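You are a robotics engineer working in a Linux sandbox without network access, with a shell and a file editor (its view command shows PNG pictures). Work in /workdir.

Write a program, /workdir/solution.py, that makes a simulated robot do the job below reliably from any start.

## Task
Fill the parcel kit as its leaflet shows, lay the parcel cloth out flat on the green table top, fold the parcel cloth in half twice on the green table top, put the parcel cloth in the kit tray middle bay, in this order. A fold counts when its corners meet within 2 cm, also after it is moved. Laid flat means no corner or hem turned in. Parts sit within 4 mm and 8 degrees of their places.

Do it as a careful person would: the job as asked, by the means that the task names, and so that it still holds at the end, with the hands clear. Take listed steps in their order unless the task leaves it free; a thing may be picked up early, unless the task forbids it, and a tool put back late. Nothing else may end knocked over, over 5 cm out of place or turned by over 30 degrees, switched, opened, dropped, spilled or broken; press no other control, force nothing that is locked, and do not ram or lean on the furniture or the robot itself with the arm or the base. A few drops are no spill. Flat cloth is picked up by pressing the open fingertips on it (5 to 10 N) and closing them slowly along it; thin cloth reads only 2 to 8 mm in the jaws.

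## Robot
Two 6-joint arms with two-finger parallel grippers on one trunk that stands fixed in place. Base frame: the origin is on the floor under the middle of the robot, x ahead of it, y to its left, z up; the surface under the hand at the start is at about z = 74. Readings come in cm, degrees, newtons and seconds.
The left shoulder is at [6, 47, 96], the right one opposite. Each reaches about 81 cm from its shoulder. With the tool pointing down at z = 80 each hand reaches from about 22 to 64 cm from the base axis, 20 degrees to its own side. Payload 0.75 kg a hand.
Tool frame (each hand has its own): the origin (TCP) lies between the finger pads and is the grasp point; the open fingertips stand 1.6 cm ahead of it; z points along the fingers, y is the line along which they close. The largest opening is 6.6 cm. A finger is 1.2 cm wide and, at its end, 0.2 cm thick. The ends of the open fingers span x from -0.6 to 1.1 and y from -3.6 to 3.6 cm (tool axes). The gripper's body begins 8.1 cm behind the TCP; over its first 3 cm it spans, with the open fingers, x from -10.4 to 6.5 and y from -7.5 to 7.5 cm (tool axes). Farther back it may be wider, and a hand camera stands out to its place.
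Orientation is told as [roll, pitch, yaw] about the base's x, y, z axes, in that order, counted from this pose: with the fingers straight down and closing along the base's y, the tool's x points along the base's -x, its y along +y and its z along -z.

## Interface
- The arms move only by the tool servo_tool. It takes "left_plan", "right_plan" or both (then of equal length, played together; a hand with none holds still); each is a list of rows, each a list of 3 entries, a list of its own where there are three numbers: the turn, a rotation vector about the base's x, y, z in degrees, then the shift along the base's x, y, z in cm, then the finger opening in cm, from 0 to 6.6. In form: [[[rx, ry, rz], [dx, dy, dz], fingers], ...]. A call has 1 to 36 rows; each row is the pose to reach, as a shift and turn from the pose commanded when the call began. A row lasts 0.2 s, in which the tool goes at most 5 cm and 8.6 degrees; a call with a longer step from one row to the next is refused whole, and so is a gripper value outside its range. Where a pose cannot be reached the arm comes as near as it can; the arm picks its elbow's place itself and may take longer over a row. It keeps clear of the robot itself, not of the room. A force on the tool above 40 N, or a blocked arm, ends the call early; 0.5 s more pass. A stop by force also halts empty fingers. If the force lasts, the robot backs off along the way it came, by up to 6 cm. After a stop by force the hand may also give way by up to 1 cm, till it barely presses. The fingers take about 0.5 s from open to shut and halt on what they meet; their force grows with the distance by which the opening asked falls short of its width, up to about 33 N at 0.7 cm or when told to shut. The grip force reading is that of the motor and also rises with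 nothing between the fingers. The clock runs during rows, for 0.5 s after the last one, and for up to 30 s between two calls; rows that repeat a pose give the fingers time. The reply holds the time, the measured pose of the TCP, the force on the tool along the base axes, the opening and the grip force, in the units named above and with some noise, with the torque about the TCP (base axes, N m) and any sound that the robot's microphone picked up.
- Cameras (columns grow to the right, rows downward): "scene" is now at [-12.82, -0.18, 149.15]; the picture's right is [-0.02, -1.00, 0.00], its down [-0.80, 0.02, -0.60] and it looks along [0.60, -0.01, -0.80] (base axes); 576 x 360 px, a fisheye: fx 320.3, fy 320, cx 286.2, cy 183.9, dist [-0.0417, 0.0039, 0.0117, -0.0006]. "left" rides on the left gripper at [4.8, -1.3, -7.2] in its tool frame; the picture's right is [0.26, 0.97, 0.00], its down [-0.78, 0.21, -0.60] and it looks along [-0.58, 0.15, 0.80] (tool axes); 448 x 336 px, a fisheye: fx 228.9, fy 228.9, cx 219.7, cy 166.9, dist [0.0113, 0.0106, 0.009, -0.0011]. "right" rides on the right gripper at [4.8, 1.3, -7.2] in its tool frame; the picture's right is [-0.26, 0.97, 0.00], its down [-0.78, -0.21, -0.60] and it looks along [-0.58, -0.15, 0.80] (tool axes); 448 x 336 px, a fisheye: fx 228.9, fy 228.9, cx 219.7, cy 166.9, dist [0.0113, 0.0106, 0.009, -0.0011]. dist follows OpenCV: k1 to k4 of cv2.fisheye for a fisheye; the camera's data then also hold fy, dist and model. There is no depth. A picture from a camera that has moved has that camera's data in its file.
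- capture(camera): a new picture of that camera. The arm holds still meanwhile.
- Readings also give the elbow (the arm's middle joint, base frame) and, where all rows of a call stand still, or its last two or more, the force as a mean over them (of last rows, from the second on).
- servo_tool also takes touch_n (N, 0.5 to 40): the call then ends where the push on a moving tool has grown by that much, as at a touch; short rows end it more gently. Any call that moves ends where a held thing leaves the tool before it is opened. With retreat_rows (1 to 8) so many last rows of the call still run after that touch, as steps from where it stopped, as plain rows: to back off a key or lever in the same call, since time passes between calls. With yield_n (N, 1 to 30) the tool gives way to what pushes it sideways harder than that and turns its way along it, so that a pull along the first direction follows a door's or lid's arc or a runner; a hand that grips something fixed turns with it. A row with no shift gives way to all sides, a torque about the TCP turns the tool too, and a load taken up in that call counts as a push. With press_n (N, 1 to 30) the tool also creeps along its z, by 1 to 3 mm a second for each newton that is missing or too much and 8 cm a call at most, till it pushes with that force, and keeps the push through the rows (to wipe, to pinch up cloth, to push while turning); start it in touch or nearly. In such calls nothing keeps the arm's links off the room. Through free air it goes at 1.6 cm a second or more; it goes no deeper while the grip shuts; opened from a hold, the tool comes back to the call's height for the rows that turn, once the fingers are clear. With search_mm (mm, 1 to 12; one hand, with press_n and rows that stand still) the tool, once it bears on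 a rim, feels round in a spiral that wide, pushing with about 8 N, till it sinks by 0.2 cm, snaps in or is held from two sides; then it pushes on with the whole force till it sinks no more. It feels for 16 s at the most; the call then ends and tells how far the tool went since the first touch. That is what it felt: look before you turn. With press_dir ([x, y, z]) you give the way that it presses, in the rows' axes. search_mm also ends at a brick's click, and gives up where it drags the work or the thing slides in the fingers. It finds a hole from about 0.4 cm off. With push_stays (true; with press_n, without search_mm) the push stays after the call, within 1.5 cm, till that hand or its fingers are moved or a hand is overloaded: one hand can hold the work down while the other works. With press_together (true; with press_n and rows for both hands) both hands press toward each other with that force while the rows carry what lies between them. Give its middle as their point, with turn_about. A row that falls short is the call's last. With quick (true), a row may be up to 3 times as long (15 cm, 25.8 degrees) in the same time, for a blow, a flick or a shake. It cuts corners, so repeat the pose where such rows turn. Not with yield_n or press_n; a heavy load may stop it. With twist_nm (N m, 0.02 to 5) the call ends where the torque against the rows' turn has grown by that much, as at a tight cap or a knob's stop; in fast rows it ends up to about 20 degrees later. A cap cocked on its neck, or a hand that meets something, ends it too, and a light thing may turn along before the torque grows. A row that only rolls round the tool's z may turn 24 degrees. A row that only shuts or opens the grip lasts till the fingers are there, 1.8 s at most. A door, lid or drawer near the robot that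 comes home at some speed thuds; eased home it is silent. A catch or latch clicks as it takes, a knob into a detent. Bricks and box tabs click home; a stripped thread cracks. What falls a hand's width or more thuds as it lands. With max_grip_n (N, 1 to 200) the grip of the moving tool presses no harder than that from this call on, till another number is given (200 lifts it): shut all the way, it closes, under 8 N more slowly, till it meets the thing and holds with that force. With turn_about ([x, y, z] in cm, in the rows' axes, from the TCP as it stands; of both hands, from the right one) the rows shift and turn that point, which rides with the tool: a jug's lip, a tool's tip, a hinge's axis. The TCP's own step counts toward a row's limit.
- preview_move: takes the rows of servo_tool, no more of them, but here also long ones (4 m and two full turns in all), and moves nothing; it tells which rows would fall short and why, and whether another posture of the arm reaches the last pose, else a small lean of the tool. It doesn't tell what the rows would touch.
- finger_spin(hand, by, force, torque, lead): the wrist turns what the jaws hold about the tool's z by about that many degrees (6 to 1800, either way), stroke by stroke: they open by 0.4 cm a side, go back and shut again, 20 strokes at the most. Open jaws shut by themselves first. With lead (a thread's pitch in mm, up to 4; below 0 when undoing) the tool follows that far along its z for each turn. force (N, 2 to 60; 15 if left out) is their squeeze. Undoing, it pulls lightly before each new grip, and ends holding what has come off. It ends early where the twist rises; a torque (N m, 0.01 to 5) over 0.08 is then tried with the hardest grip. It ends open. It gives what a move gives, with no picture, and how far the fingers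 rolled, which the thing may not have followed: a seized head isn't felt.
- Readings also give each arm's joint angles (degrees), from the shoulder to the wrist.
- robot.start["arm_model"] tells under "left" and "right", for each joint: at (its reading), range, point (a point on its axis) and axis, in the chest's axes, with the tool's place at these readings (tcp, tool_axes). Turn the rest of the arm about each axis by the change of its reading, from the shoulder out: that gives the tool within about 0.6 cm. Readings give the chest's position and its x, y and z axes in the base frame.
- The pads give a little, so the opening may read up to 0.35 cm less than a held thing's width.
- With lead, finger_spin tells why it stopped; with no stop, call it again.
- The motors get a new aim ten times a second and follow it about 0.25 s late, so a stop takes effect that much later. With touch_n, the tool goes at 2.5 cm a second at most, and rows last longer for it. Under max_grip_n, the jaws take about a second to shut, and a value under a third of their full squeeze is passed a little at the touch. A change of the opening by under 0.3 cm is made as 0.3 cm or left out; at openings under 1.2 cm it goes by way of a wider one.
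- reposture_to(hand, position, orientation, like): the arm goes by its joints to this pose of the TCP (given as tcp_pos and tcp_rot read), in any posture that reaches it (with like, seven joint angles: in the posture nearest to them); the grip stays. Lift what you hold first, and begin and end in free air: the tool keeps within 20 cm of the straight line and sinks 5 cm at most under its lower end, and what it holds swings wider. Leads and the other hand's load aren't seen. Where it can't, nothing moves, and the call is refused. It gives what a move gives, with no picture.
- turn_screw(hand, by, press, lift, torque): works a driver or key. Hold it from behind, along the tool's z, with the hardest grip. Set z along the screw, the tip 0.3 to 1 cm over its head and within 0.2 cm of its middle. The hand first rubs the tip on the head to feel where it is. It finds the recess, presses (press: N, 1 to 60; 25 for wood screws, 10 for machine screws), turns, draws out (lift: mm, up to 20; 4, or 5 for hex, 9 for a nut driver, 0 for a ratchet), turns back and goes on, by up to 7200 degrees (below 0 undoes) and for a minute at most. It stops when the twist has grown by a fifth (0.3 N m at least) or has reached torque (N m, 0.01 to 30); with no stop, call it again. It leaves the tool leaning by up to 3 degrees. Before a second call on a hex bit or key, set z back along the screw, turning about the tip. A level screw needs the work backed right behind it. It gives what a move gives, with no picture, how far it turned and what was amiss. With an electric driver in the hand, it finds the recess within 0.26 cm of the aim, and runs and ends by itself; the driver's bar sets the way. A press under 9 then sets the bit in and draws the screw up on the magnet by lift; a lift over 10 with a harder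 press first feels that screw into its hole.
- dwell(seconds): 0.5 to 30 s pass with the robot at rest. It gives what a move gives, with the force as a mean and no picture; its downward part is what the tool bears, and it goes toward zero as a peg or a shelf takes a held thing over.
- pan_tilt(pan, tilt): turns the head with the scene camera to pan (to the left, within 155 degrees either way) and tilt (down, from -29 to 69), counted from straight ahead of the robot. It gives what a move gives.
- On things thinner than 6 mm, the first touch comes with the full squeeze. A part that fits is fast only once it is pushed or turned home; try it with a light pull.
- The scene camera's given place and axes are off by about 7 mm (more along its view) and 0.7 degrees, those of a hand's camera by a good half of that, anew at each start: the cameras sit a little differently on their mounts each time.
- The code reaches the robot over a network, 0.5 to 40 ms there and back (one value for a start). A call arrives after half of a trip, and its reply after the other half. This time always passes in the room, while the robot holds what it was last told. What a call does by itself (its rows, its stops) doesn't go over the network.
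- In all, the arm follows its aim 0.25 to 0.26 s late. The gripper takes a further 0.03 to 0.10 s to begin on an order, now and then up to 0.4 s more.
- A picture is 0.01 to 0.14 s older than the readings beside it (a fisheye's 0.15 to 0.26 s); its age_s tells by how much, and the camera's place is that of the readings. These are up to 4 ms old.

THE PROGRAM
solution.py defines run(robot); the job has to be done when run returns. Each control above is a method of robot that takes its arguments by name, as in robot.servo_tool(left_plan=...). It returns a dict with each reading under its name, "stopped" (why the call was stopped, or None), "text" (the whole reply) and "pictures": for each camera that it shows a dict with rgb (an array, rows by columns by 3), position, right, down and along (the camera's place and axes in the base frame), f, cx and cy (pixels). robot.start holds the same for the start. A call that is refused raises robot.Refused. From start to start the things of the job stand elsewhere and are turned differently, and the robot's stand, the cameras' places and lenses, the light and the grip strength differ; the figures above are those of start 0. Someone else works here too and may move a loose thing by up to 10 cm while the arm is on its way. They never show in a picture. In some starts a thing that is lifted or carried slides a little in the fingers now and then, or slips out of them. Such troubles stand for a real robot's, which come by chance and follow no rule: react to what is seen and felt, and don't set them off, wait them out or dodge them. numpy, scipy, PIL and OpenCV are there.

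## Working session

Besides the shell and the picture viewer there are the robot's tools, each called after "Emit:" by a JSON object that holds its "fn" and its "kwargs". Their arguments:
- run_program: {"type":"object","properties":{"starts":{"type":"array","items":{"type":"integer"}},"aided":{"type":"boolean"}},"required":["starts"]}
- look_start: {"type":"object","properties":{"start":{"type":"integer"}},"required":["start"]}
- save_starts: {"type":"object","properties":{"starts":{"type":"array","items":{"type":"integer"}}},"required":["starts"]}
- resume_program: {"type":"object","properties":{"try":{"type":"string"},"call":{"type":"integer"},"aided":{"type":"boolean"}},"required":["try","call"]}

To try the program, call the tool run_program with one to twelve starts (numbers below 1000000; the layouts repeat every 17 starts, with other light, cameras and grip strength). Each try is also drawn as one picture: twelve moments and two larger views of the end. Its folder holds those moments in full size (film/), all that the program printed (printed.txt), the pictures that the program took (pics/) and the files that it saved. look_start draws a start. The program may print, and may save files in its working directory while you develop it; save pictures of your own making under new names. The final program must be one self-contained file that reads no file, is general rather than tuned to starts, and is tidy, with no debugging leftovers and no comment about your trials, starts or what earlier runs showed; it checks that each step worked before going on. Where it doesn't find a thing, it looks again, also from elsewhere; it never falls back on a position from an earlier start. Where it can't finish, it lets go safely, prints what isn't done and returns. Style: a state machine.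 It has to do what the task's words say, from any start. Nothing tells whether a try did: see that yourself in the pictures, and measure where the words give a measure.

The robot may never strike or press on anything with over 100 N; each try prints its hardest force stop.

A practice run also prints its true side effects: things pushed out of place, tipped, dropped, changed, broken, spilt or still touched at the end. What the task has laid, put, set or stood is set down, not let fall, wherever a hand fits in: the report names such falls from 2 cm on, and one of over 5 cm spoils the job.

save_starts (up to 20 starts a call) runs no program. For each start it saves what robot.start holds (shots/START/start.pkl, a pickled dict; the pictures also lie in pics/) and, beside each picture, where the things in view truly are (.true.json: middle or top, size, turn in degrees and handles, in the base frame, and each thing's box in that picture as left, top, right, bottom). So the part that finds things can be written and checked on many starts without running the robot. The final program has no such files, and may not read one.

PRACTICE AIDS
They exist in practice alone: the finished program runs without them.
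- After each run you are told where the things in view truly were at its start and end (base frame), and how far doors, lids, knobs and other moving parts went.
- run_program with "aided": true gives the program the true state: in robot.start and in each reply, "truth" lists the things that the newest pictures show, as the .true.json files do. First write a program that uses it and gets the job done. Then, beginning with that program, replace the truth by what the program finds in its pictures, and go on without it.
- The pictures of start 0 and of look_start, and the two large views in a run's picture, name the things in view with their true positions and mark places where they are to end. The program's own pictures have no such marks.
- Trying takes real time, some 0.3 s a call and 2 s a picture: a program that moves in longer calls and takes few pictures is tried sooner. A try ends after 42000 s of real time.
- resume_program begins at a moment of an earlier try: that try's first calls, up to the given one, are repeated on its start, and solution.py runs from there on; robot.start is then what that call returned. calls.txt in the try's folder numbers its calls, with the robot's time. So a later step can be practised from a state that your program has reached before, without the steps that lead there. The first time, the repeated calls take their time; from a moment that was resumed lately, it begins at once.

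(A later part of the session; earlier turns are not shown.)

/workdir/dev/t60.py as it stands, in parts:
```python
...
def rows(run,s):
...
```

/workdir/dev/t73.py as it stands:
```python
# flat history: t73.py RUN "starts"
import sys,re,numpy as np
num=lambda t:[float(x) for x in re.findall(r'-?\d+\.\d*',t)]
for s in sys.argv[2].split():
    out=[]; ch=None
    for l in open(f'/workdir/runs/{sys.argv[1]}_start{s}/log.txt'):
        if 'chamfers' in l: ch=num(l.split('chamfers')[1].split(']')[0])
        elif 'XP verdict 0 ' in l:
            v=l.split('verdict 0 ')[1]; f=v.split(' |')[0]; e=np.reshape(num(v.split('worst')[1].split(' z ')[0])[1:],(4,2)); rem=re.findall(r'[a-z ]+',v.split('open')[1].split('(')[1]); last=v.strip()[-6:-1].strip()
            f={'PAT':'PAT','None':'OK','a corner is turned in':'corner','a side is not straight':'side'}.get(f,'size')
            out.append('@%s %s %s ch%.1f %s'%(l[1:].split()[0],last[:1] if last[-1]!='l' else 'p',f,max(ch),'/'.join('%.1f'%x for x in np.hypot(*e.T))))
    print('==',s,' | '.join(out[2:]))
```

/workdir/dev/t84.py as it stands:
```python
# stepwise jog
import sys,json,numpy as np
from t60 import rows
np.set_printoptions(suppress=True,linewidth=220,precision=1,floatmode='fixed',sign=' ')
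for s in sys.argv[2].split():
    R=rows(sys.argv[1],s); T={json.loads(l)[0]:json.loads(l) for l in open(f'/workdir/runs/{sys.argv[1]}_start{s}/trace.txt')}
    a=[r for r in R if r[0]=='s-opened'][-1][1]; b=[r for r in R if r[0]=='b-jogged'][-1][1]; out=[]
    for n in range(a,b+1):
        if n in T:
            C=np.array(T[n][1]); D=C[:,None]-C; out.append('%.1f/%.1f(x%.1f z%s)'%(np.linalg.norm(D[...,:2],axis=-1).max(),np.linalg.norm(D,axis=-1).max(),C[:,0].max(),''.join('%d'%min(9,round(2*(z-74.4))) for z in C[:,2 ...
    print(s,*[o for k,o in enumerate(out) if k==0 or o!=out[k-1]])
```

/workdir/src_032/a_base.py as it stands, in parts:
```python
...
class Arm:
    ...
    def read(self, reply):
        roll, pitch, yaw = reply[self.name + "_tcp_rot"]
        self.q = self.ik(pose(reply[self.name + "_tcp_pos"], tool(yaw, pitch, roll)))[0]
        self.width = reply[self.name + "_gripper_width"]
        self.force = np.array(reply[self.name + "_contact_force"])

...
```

Emit:
{"fn": "run_program", "kwargs": {"starts": [179,196,182,199,181,185], "aided": true}}

```text
start 179: the program ran to its end; ended at 1129 s after 579 calls; force stops 0; side effects: none; picture: runs/032_start179/film.png
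truly, at the start (base frame, cm): black foam block middle [39.8, 39.0, 76.0], turned -128.0 degrees; pink foam block middle [40.4, 19.7, 76.0], turned -96.0 degrees; thread reel middle [48.9, 9.9, 77.1], turned 78.0 degrees; gum bottle middle [37.4, -6.2, 77.9], turned 77.0 degrees; gum bottle middle [50.2, -22.4, 77.9], turned 64.0 degrees; thread reel middle [41.6, 9.4, 77.1], turned 179.0 degrees; candle middle [25.7, 10.6, 78.2], turned -56.0 degrees; wax stick middle [25.2, -4.3, 74.8], turned -90.0 degrees; parcel seal middle [40.7, -17.0, 78.2], turned -89.0 degrees; wax stick middle [32.6, 2.6, 74.8], turned -96.0 degrees; candle middle [41.1, -24.7, 78.2], turned -102.0 degrees; parcel cloth middle [48.9, -4.5, 75.9], its own corners [[39.8, -1.4, 74.1], [52.1, 0.6, 74.1], [63.4, -6.4, 74.1], [46.3, -16.3, 74.1]], 28% lying open; kit tray middle bay top [39.0, -43.0, 74.4], turned -90.0 degrees; kit tray middle [39.0, -43.0, 75.5], turned -90.0 degrees; parcel kit leaflet middle [66.9, 23.3, 87.3], turned -86.0 degrees
truly, at the end (base frame, cm): black foam block middle [38.2, -30.4, 76.4], turned 91.0 degrees; pink foam block middle [38.3, -55.4, 76.4], turned 91.0 degrees; thread reel middle [29.2, -30.5, 77.5], turned 63.0 degrees; gum bottle middle [35.1, -30.5, 78.3], turned 35.0 degrees; gum bottle middle [41.2, -30.3, 78.3], turned 65.0 degrees; thread reel middle [47.2, -30.4, 77.5], turned -180.0 degrees; candle middle [28.9, -55.5, 78.6], turned -145.0 degrees; wax stick middle [43.0, -55.4, 78.9], turned -177.0 degrees; parcel seal middle [38.3, -55.5, 78.6], turned -148.0 degrees; wax stick middle [33.7, -55.5, 78.9], turned 91.0 degrees; candle middle [47.7, -55.3, 78.6], turned -142.0 degrees; parcel cloth middle [40.1, -42.3, 75.0], its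 own corners [[48.8, -34.6, 74.8], [47.9, -36.8, 74.7], [49.8, -35.4, 75.8], [50.6, -35.1, 75.0]], 25% lying open; green table top top [52.0, -10.0, 74.0], turned -90.0 degrees; kit tray middle bay top [38.3, -42.9, 74.4], turned -90.0 degrees; kit tray middle [38.3, -42.9, 75.5], turned -90.0 degrees; foam corner middle [13.6, 87.0, 75.8], turned -90.0 degrees
set down: a move was stopped: stopped in row 7 (left hand): the held thing left the tool; the commanded pose is now the measured one
the cloth is not flat yet: it measures 25.2 by 19.3 cm
the cloth is not flat yet: it measures 28.0 by 36.6 cm
the cloth is not flat yet: it measures 26.9 by 38.6 cm
the cloth is not flat yet: it measures 27.8 by 40.4 cm
the cloth is not flat yet: it measures 28.2 by 39.8 cm
the cloth is not flat yet: it measures 27.6 by 40.7 cm
the cloth is not flat yet: a corner is turned in
the cloth is not flat yet: a corner is turned in

start 196: the program ran to its end; ended at 1121 s after 572 calls; force stops 0; side effects: none; picture: runs/032_start196/film.png
truly, at the start (base frame, cm): black foam block middle [39.8, 39.0, 76.0], turned -128.0 degrees; pink foam block middle [40.4, 19.7, 76.0], turned -96.0 degrees; thread reel middle [48.9, 9.9, 77.1], turned 78.0 degrees; gum bottle middle [37.4, -6.2, 77.9], turned 77.0 degrees; gum bottle middle [50.2, -22.4, 77.9], turned 64.0 degrees; thread reel middle [41.6, 9.4, 77.1], turned 179.0 degrees; candle middle [25.7, 10.6, 78.2], turned -56.0 degrees; wax stick middle [25.2, -4.3, 74.8], turned -90.0 degrees; parcel seal middle [40.7, -17.1, 78.2], turned -89.0 degrees; wax stick middle [32.6, 2.6, 74.8], turned -96.0 degrees; candle middle [41.1, -24.7, 78.2], turned -102.0 degrees; parcel cloth middle [48.9, -4.5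, 75.9], its own corners [[39.8, -1.4, 74.1], [52.1, 0.6, 74.1], [63.4, -6.4, 74.1], [46.3, -16.3, 74.1]], 28% lying open; kit tray middle bay top [39.0, -43.0, 74.4], turned -90.0 degrees; kit tray middle [39.0, -43.0, 75.5], turned -90.0 degrees
truly, at the end (base frame, cm): black foam block middle [39.0, -30.6, 76.4], turned -91.0 degrees; pink foam block middle [38.5, -55.6, 76.4], turned 89.0 degrees; thread reel middle [48.1, -30.7, 77.5], turned 33.0 degrees; gum bottle middle [42.0, -30.6, 78.3], turned 30.0 degrees; gum bottle middle [36.1, -30.6, 78.3], turned 48.0 degrees; thread reel middle [30.1, -30.5, 77.5], turned -167.0 degrees; candle middle [29.1, -55.4, 78.6], turned -146.0 degrees; wax stick middle [43.2, -55.7, 78.9], turned 179.0 degrees; parcel seal middle [38.5, -55.6, 78.6], turned -151.0 degrees; wax stick middle [33.8, -55.4, 78.9], turned 179.0 degrees; candle middle [48.0, -55.7, 78.6], turned -147.0 degrees; parcel cloth middle [38.8, 9.5, 74.2], its own corners [[52.8, 31.2, 74.9], [25.1, 27.6, 75.3], [24.0, -11.3, 74.1], [53.0, -9.0, 75.6]], 91% lying open; green table top top [52.0, -10.0, 74.0], turned -90.0 degrees; kit tray middle bay top [38.9, -43.1, 74.4], turned -91.0 degrees; parcel kit leaflet middle [66.9, 23.3, 87.3], turned -86.0 degrees; kit tray middle [38.9, -43.1, 75.5], turned -91.0 degrees
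the cloth is not flat yet: it measures 25.8 by 17.9 cm
the cloth is not flat yet: it measures 27.7 by 38.6 cm
the cloth is not flat yet: it measures 27.3 by 40.6 cm
the cloth is not flat yet: it measures 28.7 by 39.3 cm
the cloth is not flat yet: it measures 28.8 by 40.3 cm
the cloth is not flat yet: a corner is turned in
the cloth is not flat yet: a corner is turned in
the cloth is not flat yet: it measures 26.7 by 40.6 cm
the cloth is not flat yet: it measures 26.7 by 40.9 cm
the cloth is not flat yet: it measures 29.6 by 40.6 cm
the cloth is not flat yet: it measures 29.6 by 40.7 cm
the cloth is not flat yet: it measures 29.6 by 40.7 cm
the cloth is not flat yet: it measures 29.6 by 40.7 cm
the cloth is not flat yet: it measures 28.8 by 39.9 cm
the cloth is not flat yet: it measures 28.2 by 39.9 cm

start 182: the program ran to its end; ended at 1019 s after 522 calls; force stops 1, the hardest at 44 N; side effects: none; picture: runs/032_start182/film.png
truly, at the start (base frame, cm): black foam block middle [45.0, 39.2, 76.0], turned -116.0 degrees; pink foam block middle [42.1, 23.9, 76.0], turned 91.0 degrees; thread reel middle [30.2, 8.1, 77.1], turned 162.0 degrees; gum bottle middle [25.1, -11.0, 77.9], turned -71.0 degrees; gum bottle middle [31.2, 15.9, 77.9], turned 106.0 degrees; thread reel middle [48.7, 12.6, 77.1], turned -43.0 degrees; candle middle [40.6, 12.1, 78.2], turned -106.0 degrees; wax stick middle [37.6, 1.9, 74.8], turned -92.0 degrees; parcel seal middle [50.5, -19.6, 78.2], turned -143.0 degrees; wax stick middle [33.3, -5.6, 74.8], turned -87.0 degrees; candle middle [38.4, -19.1, 78.2], turned -88.0 degrees; parcel cloth middle [54.6, -5.9, 75.7], its own corners [[46.3, 1.2, 74.1], [58.4, -0.5, 74.1], [68.8, -11.8, 74.1], [47.3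, -19.0, 74.1]], 33% lying open; green table top top [52.0, -10.0, 74.0], turned -90.0 degrees; kit tray middle bay top [39.0, -43.0, 74.4], turned -90.0 degrees; kit tray middle [39.0, -43.0, 75.5], turned -90.0 degrees; parcel kit leaflet middle [69.0, 31.0, 87.3], turned -91.0 degrees
truly, at the end (base frame, cm): black foam block middle [38.5, -30.7, 76.4], turned 89.0 degrees; pink foam block middle [38.3, -55.6, 76.4], turned -90.0 degrees; thread reel middle [47.5, -30.9, 77.5], turned 115.0 degrees; gum bottle middle [41.6, -30.7, 78.3], turned -117.0 degrees; gum bottle middle [35.5, -30.7, 78.3], turned 16.0 degrees; thread reel middle [29.5, -30.7, 77.5], turned -102.0 degrees; candle middle [28.8, -55.6, 78.6], turned -122.0 degrees; wax stick middle [33.5, -55.6, 78.9], turned -90.0 degrees; parcel seal middle [38.4, -55.6, 78.6], turned 171.0 degrees; wax stick middle [42.9, -55.6, 78.9], turned 0.0 degrees; candle middle [47.6, -55.7, 78.6], turned -134.0 degrees; parcel cloth middle [40.9, -42.4, 75.0], its own corners [[49.2, -34.1, 75.0], [50.6, -35.1, 74.5], [49.5, -34.9, 76.0], [50.8, -34.9, 75.2]], 24% lying open; green table top top [52.0, -10.0, 74.0], turned -90.0 degrees; kit tray middle bay top [38.5, -43.2, 74.4], turned -91.0 degrees; kit tray middle [38.5, -43.2, 75.5], turned -91.0 degrees; foam corner middle [13.6, 87.0, 75.8], turned -90.0 degrees
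the cloth is not flat yet: it measures 21.8 by 25.4 cm
draw out: the cloth has been moved
the cloth is not flat yet: it measures 21.9 by 25.5 cm
spread: a move was stopped: stopped in row 3 (left hand): the force on the tool passed its limit at 44 N (the readings are from after the stop); the commanded pose is now the measured one
the cloth is not flat yet: it measures 27.8 by 39.4 cm
the cloth is not flat yet: it measures 27.1 by 38.5 cm

start 199: the program ran to its end; ended at 1067 s after 542 calls; force stops 0; side effects: none; picture: runs/032_start199/film.png
truly, at the start (base frame, cm): black foam block middle [45.0, 39.2, 76.0], turned -116.0 degrees; pink foam block middle [42.1, 23.9, 76.0], turned 91.0 degrees; thread reel middle [30.2, 8.1, 77.1], turned 162.0 degrees; gum bottle middle [25.1, -11.0, 77.9], turned -71.0 degrees; gum bottle middle [31.2, 15.9, 77.9], turned 106.0 degrees; thread reel middle [48.7, 12.5, 77.1], turned -43.0 degrees; candle middle [40.6, 12.1, 78.2], turned -106.0 degrees; wax stick middle [37.6, 1.9, 74.8], turned -92.0 degrees; parcel seal middle [50.5, -19.6, 78.2], turned -143.0 degrees; wax stick middle [33.3, -5.6, 74.8], turned -87.0 degrees; candle middle [38.4, -19.1, 78.2], turned -88.0 degrees; parcel cloth middle [54.6, -5.9, 75.7], its own corners [[46.3, 1.2, 74.1], [58.4, -0.5, 74.1], [68.8, -11.8, 74.1], [47.3, -19.0, 74.1]], 33% lying open; green table top top [52.0, -10.0, 74.0], turned -90.0 degrees; kit tray middle bay top [39.0, -43.0, 74.4], turned -90.0 degrees; kit tray middle [39.0, -43.0, 75.5], turned -90.0 degrees
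truly, at the end (base frame, cm): black foam block middle [38.8, -30.6, 76.4], turned 90.0 degrees; pink foam block middle [38.7, -55.5, 76.4], turned -90.0 degrees; thread reel middle [47.9, -30.7, 77.5], turned 115.0 degrees; gum bottle middle [41.9, -30.7, 78.3], turned -87.0 degrees; gum bottle middle [35.8, -30.7, 78.3], turned 16.0 degrees; thread reel middle [29.9, -30.6, 77.5], turned -104.0 degrees; candle middle [29.3, -55.4, 78.6], turned 19.0 degrees; wax stick middle [33.9, -55.4, 78.9], turned -90.0 degrees; parcel seal middle [38.8, -55.5, 78.6], turned 81.0 degrees; wax stick middle [43.4, -55.4, 78.9], turned -90.0 degrees; candle middle [48.1, -55.5, 78.6], turned -135.0 degrees; parcel cloth middle [41.6, -42.6, 74.9], its own corners [[51.3, -36.5, 74.7], [51.3, -37.1, 74.5], [49.8, -35.4, 76.4], [51.3, -37.3, 78.0]], 26% lying open; green table top top [52.0, -10.0, 74.0], turned -90.0 degrees; kit tray middle bay top [38.8, -43.0, 74.4], turned -90.0 degrees; kit tray middle [38.8, -43.0, 75.5], turned -90.0 degrees; foam corner middle [13.6, 87.0, 75.8], turned -90.0 degrees
take: the fingers shut to 0.0 cm, not on the thread reel
seat: the gum bottle is not seen in its place
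seat: the candle is not seen in its place
the cloth is not flat yet: it measures 23.3 by 23.3 cm
the cloth is not flat yet: it measures 27.6 by 38.5 cm
the cloth is not flat yet: it measures 27.2 by 40.5 cm
the cloth is not flat yet: it measures 28.6 by 39.7 cm

start 181: the program ran to its end; ended at 1114 s after 564 calls; force stops 0; side effects: none; picture: runs/032_start181/film.png
truly, at the start (base frame, cm): black foam block middle [33.5, 30.0, 76.0], turned -90.0 degrees; pink foam block middle [36.2, 21.1, 76.0], turned 98.0 degrees; thread reel middle [32.5, 5.2, 77.1], turned -93.0 degrees; gum bottle middle [29.4, -13.0, 77.9], turned -72.0 degrees; gum bottle middle [45.1, 9.7, 77.9], turned -1.0 degrees; thread reel middle [24.0, 37.1, 77.1], turned -99.0 degrees; candle middle [27.5, 9.8, 78.2], turned -103.0 degrees; wax stick middle [21.8, 3.1, 74.8], turned -106.0 degrees; parcel seal middle [41.5, -20.5, 78.2], turned -51.0 degrees; wax stick middle [27.5, -4.1, 74.8], turned -104.0 degrees; candle middle [37.5, -10.3, 78.2], turned -121.0 degrees; parcel cloth middle [46.1, -7.1, 75.7], its own corners [[36.6, -1.2, 74.1], [50.0, -3.1, 74.1], [62.5, -6.7, 74.1], [42.9, -20.1, 74.1]], 31% lying open; green table top top [47.0, -10.0, 74.0], turned -90.0 degrees; kit tray middle bay top [34.0, -43.0, 74.4], turned -90.0 degrees; kit tray middle [34.0, -43.0, 75.5], turned -90.0 degrees; parcel kit leaflet middle [62.6, 28.1, 87.3], turned -96.0 degrees
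truly, at the end (base frame, cm): black foam block middle [33.9, -30.2, 76.4], turned 89.0 degrees; pink foam block middle [33.5, -55.2, 76.4], turned -91.0 degrees; thread reel middle [42.8, -30.2, 77.5], turned -140.0 degrees; gum bottle middle [36.8, -30.2, 78.3], turned -149.0 degrees; gum bottle middle [31.0, -30.1, 78.3], turned -62.0 degrees; thread reel middle [24.8, -30.0, 77.5], turned -129.0 degrees; candle middle [24.1, -55.0, 78.6], turned -134.0 degrees; wax stick middle [28.8, -55.0, 78.9], turned -178.0 degrees; parcel seal middle [33.6, -55.1, 78.6], turned -112.0 degrees; wax stick middle [38.3, -55.2, 78.9], turned -178.0 degrees; candle middle [43.0, -55.2, 78.6], turned 178.0 degrees; parcel cloth middle [37.9, 10.3, 74.3], its own corners [[44.1, 29.3, 74.4], [27.2, 28.8, 75.9], [20.7, -7.7, 74.1], [44.9, -7.8, 74.7]], 77% lying open; green table top top [47.0, -10.0, 74.0], turned -90.0 degrees; kit tray middle bay top [33.8, -42.8, 74.4], turned -91.0 degrees; parcel kit leaflet middle [63.1, 28.1, 87.3], turned -95.0 degrees; kit tray middle [33.8, -42.8, 75.5], turned -91.0 degrees
the cloth is not flat yet: it measures 26.3 by 18.7 cm
the cloth is not flat yet: it measures 27.9 by 38.1 cm
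the cloth is not flat yet: it measures 27.0 by 40.5 cm
the cloth is not flat yet: it measures 26.3 by 39.7 cm
the cloth is not flat yet: it measures 28.2 by 39.2 cm
the cloth is not flat yet: it measures 28.1 by 40.5 cm
the cloth is not flat yet: it measures 28.3 by 39.7 cm
the cloth is not flat yet: a corner is turned in
the cloth is not flat yet: it measures 25.4 by 40.4 cm
the cloth is not flat yet: it measures 25.5 by 40.5 cm
the cloth is not flat yet: it measures 24.5 by 39.5 cm
the cloth is not flat yet: it measures 24.9 by 39.3 cm
the cloth is not flat yet: it measures 24.6 by 39.8 cm
the cloth is not flat yet: it measures 25.6 by 38.9 cm

start 185: the program ran to its end; ended at 1041 s after 521 calls; force stops 0; side effects: none; picture: runs/032_start185/film.png
truly, at the start (base frame, cm): black foam block middle [33.5, 23.7, 76.0], turned -89.0 degrees; pink foam block middle [33.8, 16.5, 76.0], turned -91.0 degrees; thread reel middle [43.5, 37.5, 77.1], turned -130.0 degrees; gum bottle middle [21.9, 7.8, 77.9], turned -46.0 degrees; gum bottle middle [38.7, -25.7, 77.9], turned 80.0 degrees; thread reel middle [44.3, 1.6, 77.1], turned -8.0 degrees; candle middle [23.2, 2.6, 78.2], turned -62.0 degrees; wax stick middle [20.0, -5.3, 74.8], turned -95.0 degrees; parcel seal middle [45.1, -27.8, 78.2], turned 179.0 degrees; wax stick middle [29.5, -16.0, 74.8], turned -128.0 degrees; candle middle [39.1, -19.0, 78.2], turned -69.0 degrees; parcel cloth middle [43.3, -11.6, 75.9], its own corners [[33.7, -7.9, 74.1], [47.0, -3.4, 74.3], [58.7, -14.0, 74.1], [45.5, -15.8, 75.9]], 26% lying open; green table top top [47.0, -15.0, 74.0], turned -90.0 degrees; kit tray middle bay top [34.0, -48.0, 74.4], turned -90.0 degrees; kit tray middle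 [34.0, -48.0, 75.5], turned -90.0 degrees; parcel kit leaflet middle [66.9, 27.0, 87.3], turned -90.0 degrees
truly, at the end (base frame, cm): black foam block middle [33.3, -35.7, 76.4], turned 90.0 degrees; pink foam block middle [33.5, -60.6, 76.4], turned 90.0 degrees; thread reel middle [24.2, -35.8, 77.5], turned 124.0 degrees; gum bottle middle [30.3, -35.8, 78.3], turned -91.0 degrees; gum bottle middle [36.3, -35.6, 78.3], turned 110.0 degrees; thread reel middle [42.3, -35.6, 77.5], turned -24.0 degrees; candle middle [24.1, -60.6, 78.6], turned -168.0 degrees; wax stick middle [28.8, -60.6, 78.9], turned -180.0 degrees; parcel seal middle [33.6, -60.6, 78.6], turned 119.0 degrees; wax stick middle [38.1, -60.7, 78.9], turned 90.0 degrees; candle middle [42.8, -60.5, 78.6], turned -129.0 degrees; parcel cloth middle [37.8, 9.7, 74.2], its own corners [[52.9, 29.7, 74.1], [24.0, 31.2, 75.0], [22.6, -10.1, 74.7], [52.0, -11.5, 74.9]], 97% lying open; green table top top [47.0, -15.0, 74.0], turned -90.0 degrees; kit tray middle bay top [33.4, -48.1, 74.4], turned -90.0 degrees; parcel kit leaflet middle [66.9, 27.0, 87.3], turned -90.0 degrees; kit tray middle [33.4, -48.1, 75.5], turned -90.0 degrees
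the cloth is not flat yet: it measures 16.1 by 25.1 cm
the cloth is not flat yet: it measures 25.4 by 40.2 cm
the cloth is not flat yet: it measures 27.6 by 41.4 cm
the cloth is not flat yet: it measures 28.8 by 39.7 cm
the cloth is not flat yet: it measures 28.5 by 40.2 cm
the cloth is not flat yet: it measures 28.8 by 39.7 cm
the cloth is not flat yet: it measures 28.5 by 39.9 cm
the cloth is not flat yet: a side is not straight
the cloth is not flat yet: a side is not straight
the cloth is not flat yet: a side is not straight
the cloth is not flat yet: a side is not straight
the cloth is not flat yet: it measures 30.0 by 41.1 cm
```

```bash
cd /workdir/dev; grep -h "REAL MIN" ../runs/032_*/log.txt; python3 t73.py 032 "179 196 182 199 181 185" | sed 's/ | /|/g' | cut -c1-700; for s in 179 196 181 185 199 182; do echo -n "$s: "; grep -E " STATE " ../runs/032_start$s/log.txt | awk '{printf "%s%s%s ", substr($1,2), $4, ($5=="CHECKPOINT"?"":$5)}' | sed 's/[0-9]*inspect //g; s/.*drawout/drawout/' ; echo; done
```

```text
[579 1129] REAL MIN 84.56 cpu 122.21
[564 1113] REAL MIN 77.38 cpu 126.42
[522 1019] REAL MIN 80.92 cpu 95.27
[521 1040] REAL MIN 71.02 cpu 124.62
[572 1121] REAL MIN 77.20 cpu 121.82
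[542 1067] REAL MIN 78.22 cpu 96.42
== 179 @373 p size ch7.6 3.0/13.8/0.1/3.0|@393 p size ch8.4 1.9/9.8/0.9/1.0|@406 p size ch7.5 0.7/11.1/0.4/1.0|@425 p size ch7.9 1.3/9.8/0.9/0.5|@448 p corner ch2.1 0.5/2.7/0.5/0.3|@461 p corner ch1.3 0.6/1.6/0.6/0.2|@474 p OK ch0.9 0.2/2.8/0.3/0.4
== 196 @366 p size ch9.0 0.5/15.0/0.5/0.8|@380 p size ch3.1 1.4/6.1/1.3/0.5|@394 p size ch2.3 0.4/5.4/0.5/0.6|@415 l corner ch1.2 0.1/2.0/0.2/0.4|@436 l corner ch1.2 0.1/1.6/0.2/0.3|@459 o size ch1.9 24.5/24.8/26.2/27.0|@491 w size ch1.9 2.9/2.2/1.2/5.8|@515 w size ch2.7 3.1/2.6/0.6/1.7|@525 w size ch2.7 3.1/2.6/0.6/1.7|@535 w size ch2.7 3.1/2.6/0.6/1.7|@545 w size ch2.8 3.1/2.6/0.6/1.7|@558 p size ch1.8 2.2/1.3/1.1/0.3|@572 p size ch1.3 0.5/3.6/0.7/0.9
== 182 @373 p size ch6.1 8.5/6.9/0.9/2.1|@387 p size ch7.4 1.6/12.0/0.1/1.4|@401 p OK ch0.4 0.5/0.6/0.2/0.3|@415 p OK ch0.5 0.1/0.1/0.4/0.1
== 199 @407 p size ch10.1 0.5/15.3/0.4/0.9|@421 p size ch2.2 0.4/3.6/2.9/0.8|@435 p OK ch0.5 0.0/0.5/0.6/0.5
== 181 @363 p size ch8.6 1.0/13.5/0.9/1.7|@382 p size ch4.6 1.3/8.8/0.9/0.4|@395 p size ch1.7 0.5/3.8/2.2/3.3|@408 p size ch1.9 0.9/4.0/0.9/0.5|@428 l size ch2.1 1.4/4.1/1.1/0.5|@448 l corner ch2.2 1.0/3.7/1.1/0.6|@471 o size ch1.7 24.2/23.4/26.0/25.5|@509 w size ch2.0 23.9/23.9/26.8/27.1|@522 p size ch1.4 25.2/20.3/28.7/24.1|@536 p size ch1.4 22.2/23.9/25.7/27.5|@550 p size ch1.8 25.0/20.9/28.5/24.6|@564 p size ch2.3 21.9/24.3/25.6/27.8
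== 185 @354 p size ch10.4 4.1/11.9/4.0/11.9|@368 p size ch5.8 1.4/0.6/0.9/11.3|@382 p size ch4.3 0.4/0.4/0.5/12.9|@403 l size ch5.7 1.3/0.4/0.8/11.1|@424 l size ch5.7 1.3/0.4/0.9/11.2|@452 o side ch2.4 1.9/0.6/0.7/1.0|@467 w OK ch1.1 0.5/0.3/1.7/0.2|@481 w side ch2.3 0.4/0.5/1.8/0.4|@493 w side ch0.8 0.6/0.3/0.4/0.1|@507 p side ch1.2 0.4/0.6/0.4/0.5|@521 p size ch0.9 0.4/0.3/0.2/0.4
179: drawout 359pull 373pull 393pull 406pull 425spread 448pull 461pull 474fold 492foldover 531stow 532slide 551stow 569square 576check 578finish 
196: drawout 352pull 366pull 380pull 394rollout 415rollout 436turnover 459wipe 491wipe 515wipe 525wipe 535wipe 545pull 558pull 572pull 
181: drawout 350pull 363pull 382pull 395pull 408rollout 428rollout 448turnover 471wipe 509pull 522pull 536pull 550pull 564spread 
185: drawout 340pull 354pull 368pull 382rollout 403rollout 424turnover 452wipe 467slant 481wipe 493pull 507pull 521spread 
199: drawout 393pull 407pull 421pull 435fold 455foldover 494stow 495slide 515stow 532square 539check 541finish 
182: drawout 319regain 330spread 364regain 373pull 387pull 401slant 415fold 435foldover 474stow 475slide 495stow 512square 519check 521finish 
```

```bash
cd /workdir/dev; python3 t82.py 032 "179 182 199"; python3 t72.py 032 "179 182 199"; python3 t60.py 032 "179 182 199" taken,folded,wiped,s-before,s-taken,s-landed,s-opened,b-jogged | cut -c1-150; python3 t84.py 032 "179 182 199"
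```

```text
032 179 last 0 yaw   1.1 shear [-2.7 -1.7] len [ 40.8  39.8] pad [ 1.4  0.2] |hang [-2.0 -0.1] graze [-0.1 -0.1] land [-1.4  0.0] rel [-1.4 -0.1] x [ 2.1  0.8]
032 182 last 0 yaw  -0.8 shear [-0.2 -0.5] len [ 41.1  41.4] pad [ 0.6 -0.2] |hang [-0.4 -0.3] graze [-0.2 -0.4] land [ 0.0 -0.3] rel [ 0.1 -0.2] x [ 0.2  0.6]
032 199 last 0 yaw  -0.8 shear [-0.8 -1.2] len [ 40.8  41.2] pad [ 0.7  0.1] |hang [-1.0 -0.3] graze [-0.3  0.0] land [-0.4 -0.2] rel [-0.2 -0.1] x [ 0.7  0.6]
179 len 41.4 40.1 ear 3.6 | drawn hand -17.5 z22.1 tail seen 6.7 true c0 6.1 c1 4.8 | aim hand 0.1 seen 6.4 c0 5.8 | end c0 5.6 F3 1.5 F2 1.6 folded F3 1.0 [[0.49, 0.78]]
182 len 41.0 41.3 ear 3.4 | drawn hand -17.2 z21.7 tail seen 6.7 true c0 6.2 c1 6.3 | aim hand 0.6 seen 6.4 c0 5.8 | end c0 5.7 F3 1.3 F2 -0.3 folded F3 1.0 [[0.53, 1.02]]
199 len 41.6 41.5 ear 3.7 | drawn hand -17.2 z21.8 tail seen 8.2 true c0 7.7 c1 7.5 | aim hand 1.8 seen 7.5 c0 7.2 | end c0 6.7 F3 0.7 F2 0.1 folded F3 0.5 [[0.46, 0.18]]
== 179
     lift 0 ((left 4.50 0.24) (right 4.50 0.25))
     lift 0 ((left 4.40 0.49) (right 4.40 0.78))
   507 taken        c1-c0 [ 2.1 -1.3 -0.3] c2-c3 [ 0.6  0.8 -0.3]
   515 folded       2.7/3.1 c0 [0.  0.  0.6] c1 [ 2.1 -1.3  0.3] c2 [ 1.3 -0.8  2.2] c3 [0.7 1.  1.8]
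   526 wiped        3.1/3.2 c0 [0.  0.  0.4] c1 [ 2.1 -1.3  0.3] c2 [1.1 0.3 1.5] c3 [0.7 1.5 0.8]
   554 s-before     3.1/3.1 c0 [0.  0.  0.5] c1 [-1.2 -2.2  0.3] c2 [ 0.5 -1.1  1.5] c3 [ 1.5 -0.7  0.9]
     lift 0 ((right 5.00 0.36))
   565 s-taken      3.1/3.2 c0 [0.  0.  0.5] c1 [-1.2 -2.3  0.3] c2 [ 0.4 -1.1  1.5] c3 [ 1.5 -0.7  0.8]
   567 s-landed     3.2/3.2 c0 [0.  0.  0.8] c1 [-0.9 -2.2  0.7] c2 [ 1.1 -0.8  1.8] c3 [ 1.8 -0.5  0.9]
   569 s-opened     3.2/3.2 c0 [0.  0.  0.8] c1 [-0.9 -2.2  0.7] c2 [ 1.1 -0.8  1.8] c3 [ 1.8 -0.5  0.9]
   576 b-jogged     3.2/3.2 c0 [0.  0.  0.8] c1 [-0.9 -2.2  0.7] c2 [ 1.  -0.8  1.8] c3 [ 1.8 -0.5  1. ]
== 182
     lift 0 ((left 4.50 0.25) (right 4.50 0.25))
     lift 0 ((left 4.40 0.53) (right 4.40 1.02))
   450 taken        c1-c0 [ 0.2  0.1 -0.7] c2-c3 [ 0.1  0.8 -0.8]
   458 folded       2.4/2.7 c0 [0.  0.  0.6] c1 [0.2 0.1 0.1] c2 [ 1.1 -1.4  2.1] c3 [0.8 1.  1.5]
   469 wiped        1.5/1.8 c0 [0.  0.  0.6] c1 [0.2 0.1 0.1] c2 [ 1.1 -0.2  1.6] c3 [0.8 1.3 0.8]
   498 s-before     1.5/1.7 c0 [0.  0.  0.7] c1 [ 0.  -0.2  0.1] c2 [-0.3 -1.   1.6] c3 [ 1.2 -0.8  0.8]
     lift 0 ((right 5.00 0.40))
   508 s-taken      1.4/1.7 c0 [0.  0.  0.6] c1 [ 0.1 -0.2  0.1] c2 [-0.2 -1.   1.6] c3 [ 1.2 -0.7  0.8]
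   510 s-landed     1.7/1.9 c0 [0. 0. 1.] c1 [ 1.4 -0.9  0.5] c2 [ 0.2 -0.8  2. ] c3 [ 1.5 -0.7  1.3]
   512 s-opened     1.7/1.9 c0 [0. 0. 1.] c1 [ 1.4 -0.9  0.5] c2 [ 0.3 -0.8  2. ] c3 [ 1.6 -0.7  1.3]
   519 b-jogged     1.8/1.9 c0 [0. 0. 1.] c1 [ 1.4 -1.1  0.5] c2 [ 0.3 -0.8  2. ] c3 [ 1.6 -0.9  1.2]
== 199
     lift 0 ((left 4.50 0.21) (right 4.50 0.25))
     lift 0 ((left 4.40 0.46) (right 4.40 0.18))
   470 taken        c1-c0 [ 0.7 -0.3 -0.2] c2-c3 [ 0.5  0.5 -0.1]
   478 folded       1.8/2.2 c0 [0.  0.  0.3] c1 [ 0.7 -0.2  0.1] c2 [ 0.6 -1.2  2.1] c3 [0.  0.5 1.6]
   489 wiped        1.2/1.6 c0 [0.  0.  0.3] c1 [ 0.7 -0.2  0.1] c2 [ 0.5 -0.1  1.5] c3 [-0.1  0.7  1.1]
   518 s-before     1.3/1.6 c0 [0.  0.  0.3] c1 [-0.2 -0.8  0.1] c2 [-0.1 -0.5  1.5] c3 [0.8 0.  1.1]
     lift 0 ((right 5.00 0.30))
   528 s-taken      2.0/2.1 c0 [0.  0.  0.3] c1 [-0.3 -0.7  0.1] c2 [-1.4 -0.1  1.6] c3 [ 0.6 -0.1  1.1]
   530 s-landed     3.1/3.4 c0 [0.  0.  0.8] c1 [ 0.  -0.6  0.6] c2 [-2.6  1.1  1.9] c3 [ 0.1 -0.2  1.7]
   532 s-opened     3.1/3.4 c0 [0.  0.  0.8] c1 [ 0.  -0.6  0.6] c2 [-2.6  1.1  1.9] c3 [ 0.1 -0.2  1.7]
   539 b-jogged     2.4/3.5 c0 [0.  0.  0.7] c1 [ 0.  -0.6  0.5] c2 [-1.5  1.1  2.4] c3 [ 0.  -0.8  4. ]
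179 3.2/3.2(x48.3 z1131) 3.1/3.2(x48.2 z1042) 3.1/3.2(x49.3 z2043) 3.0/3.2(x50.7 z2043) 3.2/3.2(x50.9 z1131)
182 1.8/1.9(x48.0 z1032) 1.8/2.0(x48.0 z1032) 1.9/1.9(x49.2 z1032) 1.8/2.0(x50.7 z1032) 1.8/1.9(x50.7 z1032)
199 3.1/3.4(x50.0 z1033) 3.3/3.7(x50.0 z1043) 3.4/3.8(x51.2 z1043) 2.5/3.6(x51.2 z1047) 2.4/3.5(x51.2 z1047)
```

```bash
cd /workdir/dev; cat > t87.py <<'E'
# tow: pinch and shear
import sys,re,json,numpy as np
from t60 import rows
np.set_printoptions(suppress=True,linewidth=220,precision=1,floatmode='fixed',sign=' ')
num=lambda t:[float(x) for x in re.findall(r'-?\d+\.\d*',t)]
for run,ss in zip(sys.argv[1::2],sys.argv[2::2]):
  for s in ss.split():
    d=f'/workdir/runs/{run}_start{s}/'; R=rows(run,s); G={r[0]:r for r in R}
    if 's-opened' not in G: continue
    L=open(d+'log.txt').read().split('\n'); a,b=G['s-before'][1],G['s-taken'][1]; W=[l for l in L if l[:1]=='[' and a<=int(l[1:].split()[0])<=b]
    lv=[num(l.split('level')[1]) for l in W if '] level' in l][-1]; st=[num(l.split('stroked')[1]) for l in W if '] stroked' in l][-1]; w=num([l for l in W if '] lifted' in l][-1].split('lifted')[1])[-1]
    V=[l.split('VARIANT')[1] for l in L if 'VARIANT' in l][0]
    T={json.loads(l)[0]:json.loads(l) for l in open(d+'trace.txt')}; m=max(k for k in T if k<=b and T[k][2][1][3]>4); P=np.array(T[m][2][1]); C=np.array(T[m][1]); m2=min(k for k in T if k>m); P2=np.array(T[m2][2][1])
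    B,K,O=(G[n][2] for n in('s-before','s-taken','s-opened')); rel=lambda C:C[:,0]-C[0,0]
    print(run,s,num(V),'w %.2f'%w,'table %.2f rise %.2f'%tuple(lv[1:3]),'miss',np.array(st[:3]),'F %.0f'%st[5],'pad %.1f>%.1f'%(C[0,0]-P[0],C[0,0]-P2[0]),'| pinch',(K-B)[:,0],'tow',(rel(O)-rel(K))[1:],'lat',((O-O[0])-(K-K[0]))[1:,1])
E
python3 t87.py 032 "179 182 199" 031 "147 165 146 141 136 137 138 139" 029 "123 124 125 126 127 129 132 133"
```

```text
032 179 [] w 0.36 table -0.17 rise 0.23 miss [ 0.2  0.0  0.1] F 10 pad 17.5>15.1 | pinch [-0.2 -0.2 -0.3 -0.2] tow [ 0.3  0.7  0.3] lat [ 0.1  0.3  0.2]
032 182 [] w 0.40 table 0.13 rise 0.31 miss [-0.0 -0.1  0.1] F 11 pad 17.3>15.3 | pinch [-0.5 -0.4 -0.4 -0.5] tow [ 1.3  0.5  0.4] lat [-0.7  0.2  0.0]
032 199 [] w 0.30 table 0.12 rise 0.27 miss [ 0.1  0.1  0.3] F 11 pad 18.2>15.9 | pinch [ 1.1  1.0 -0.2  0.9] tow [ 0.3 -1.2 -0.5] lat [ 0.1  1.2 -0.1]
031 147 [0.4, 1.0] w 0.35 table 0.20 rise 0.25 miss [ 0.1  0.0  0.1] F 11 pad 17.6>15.7 | pinch [-0.5 -0.6 -0.3 -0.5] tow [ 0.5 -0.8  0.3] lat [ 0.1  0.3  0.2]
031 165 [0.4, 1.0] w 0.38 table 0.11 rise 0.26 miss [-0.1 -0.0  0.1] F 11 pad 18.9>17.0 | pinch [-0.8 -0.8 -0.9 -0.9] tow [ 1.0 -0.0  0.1] lat [-0.1 -0.1 -0.1]
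031 146 [1.0, 1.35] w 0.28 table 0.01 rise 0.31 miss [ 0.0  0.0  0.1] F 12 pad 16.8>14.7 | pinch [ 1.3  1.2  0.1  1.0] tow [ 0.7 -1.1 -0.1] lat [-0.2  1.2 -0.0]
031 141 [0.7, 1.0] w 0.34 table -0.29 rise 0.24 miss [-0.0 -0.0  0.1] F 12 pad 17.0>15.0 | pinch [ 0.3  0.3  0.2  0.2] tow [ 0.8 -0.6  0.2] lat [-0.4  1.3  0.1]
031 136 [0.4, 1.35] w 0.39 table -0.11 rise 0.27 miss [-0.2  0.2  0.1] F 10 pad 18.9>17.0 | pinch [-0.7 -0.7 -1.0 -0.8] tow [ 0.1 -0.5 -0.4] lat [ 0.3  0.4  0.0]
031 137 [1.0, 1.35] w 0.28 table 0.26 rise 0.33 miss [ 0.1  0.0  0.2] F 11 pad 17.0>14.8 | pinch [-0.1  0.0 -0.3  0.0] tow [ 0.6 -0.8  0.0] lat [ 0.1  0.6  0.0]
031 138 [0.7, 1.35] w 0.73 table -0.04 rise 0.32 miss [-0.0  0.2  0.2] F 10 pad 17.4>15.4 | pinch [ 0.8  0.8  0.8  0.8] tow [-0.1 -0.9  0.0] lat [ 0.2  0.6  0.3]
031 139 [0.7, 1.0] w 0.30 table 0.06 rise 0.37 miss [-0.1 -0.1  0.1] F 10 pad 17.7>15.9 | pinch [ 0.0  0.1  0.0  0.2] tow [ 0.5 -0.2  0.2] lat [ 0.0  0.6  0.2]
029 123 [] w 0.90 table -0.08 rise 0.23 miss [-0.2  0.0  0.1] F 10 pad 17.6>15.7 | pinch [ 0.3  0.3  0.3  0.4] tow [-0.1 -1.9 -1.7] lat [ 0.1  0.3  0.3]
029 124 [] w 0.76 table 0.01 rise -0.01 miss [-0.2 -0.0 -0.2] F 7 pad 18.2>16.2 | pinch [ 0.5  0.4  0.0  0.4] tow [-0.4 -2.3 -1.4] lat [ 0.9  0.4 -0.3]
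029 125 [] w 0.36 table 0.01 rise 0.29 miss [ 0.1 -0.1  0.1] F 9 pad 17.5>15.2 | pinch [-1.1 -1.2 -1.5 -1.1] tow [ 0.4 -0.2 -0.2] lat [ 0.3  0.6  0.1]
029 126 [] w 0.76 table -0.54 rise 0.24 miss [ 0.1  0.2  0.0] F 11 pad 15.8>13.6 | pinch [ 0.6  0.5  0.2  0.5] tow [-0.3 -2.5 -3.0] lat [ 0.4  1.9  0.2]
029 127 [] w 0.76 table -0.15 rise 0.25 miss [ 0.1  0.1  0.1] F 10 pad 18.5>16.2 | pinch [ 0.7  0.8 -0.3  0.7] tow [ 0.1 -1.8 -1.1] lat [ 0.2  2.0 -0.2]
029 129 [] w 0.99 table -0.00 rise 0.28 miss [-0.1  0.0  0.0] F 10 pad 18.8>16.8 | pinch [ 0.1 -0.1 -0.3 -0.0] tow [ 0.1 -0.7 -0.3] lat [ 0.2  0.6 -0.1]
029 132 [] w 0.40 table 0.17 rise 0.25 miss [-0.0 -0.1  0.1] F 10 pad 17.3>15.3 | pinch [ 0.5  0.5 -0.1  0.2] tow [ 0.7 -1.1 -1.0] lat [-0.1  0.5  0.3]
029 133 [] w 0.80 table -0.18 rise 0.28 miss [-0.1 -0.0 -0.0] F 10 pad 18.1>16.1 | pinch [ 0.8  1.0 -0.2  0.9] tow [-0.2 -1.1 -1.0] lat [ 0.2  0.1 -0.1]
```

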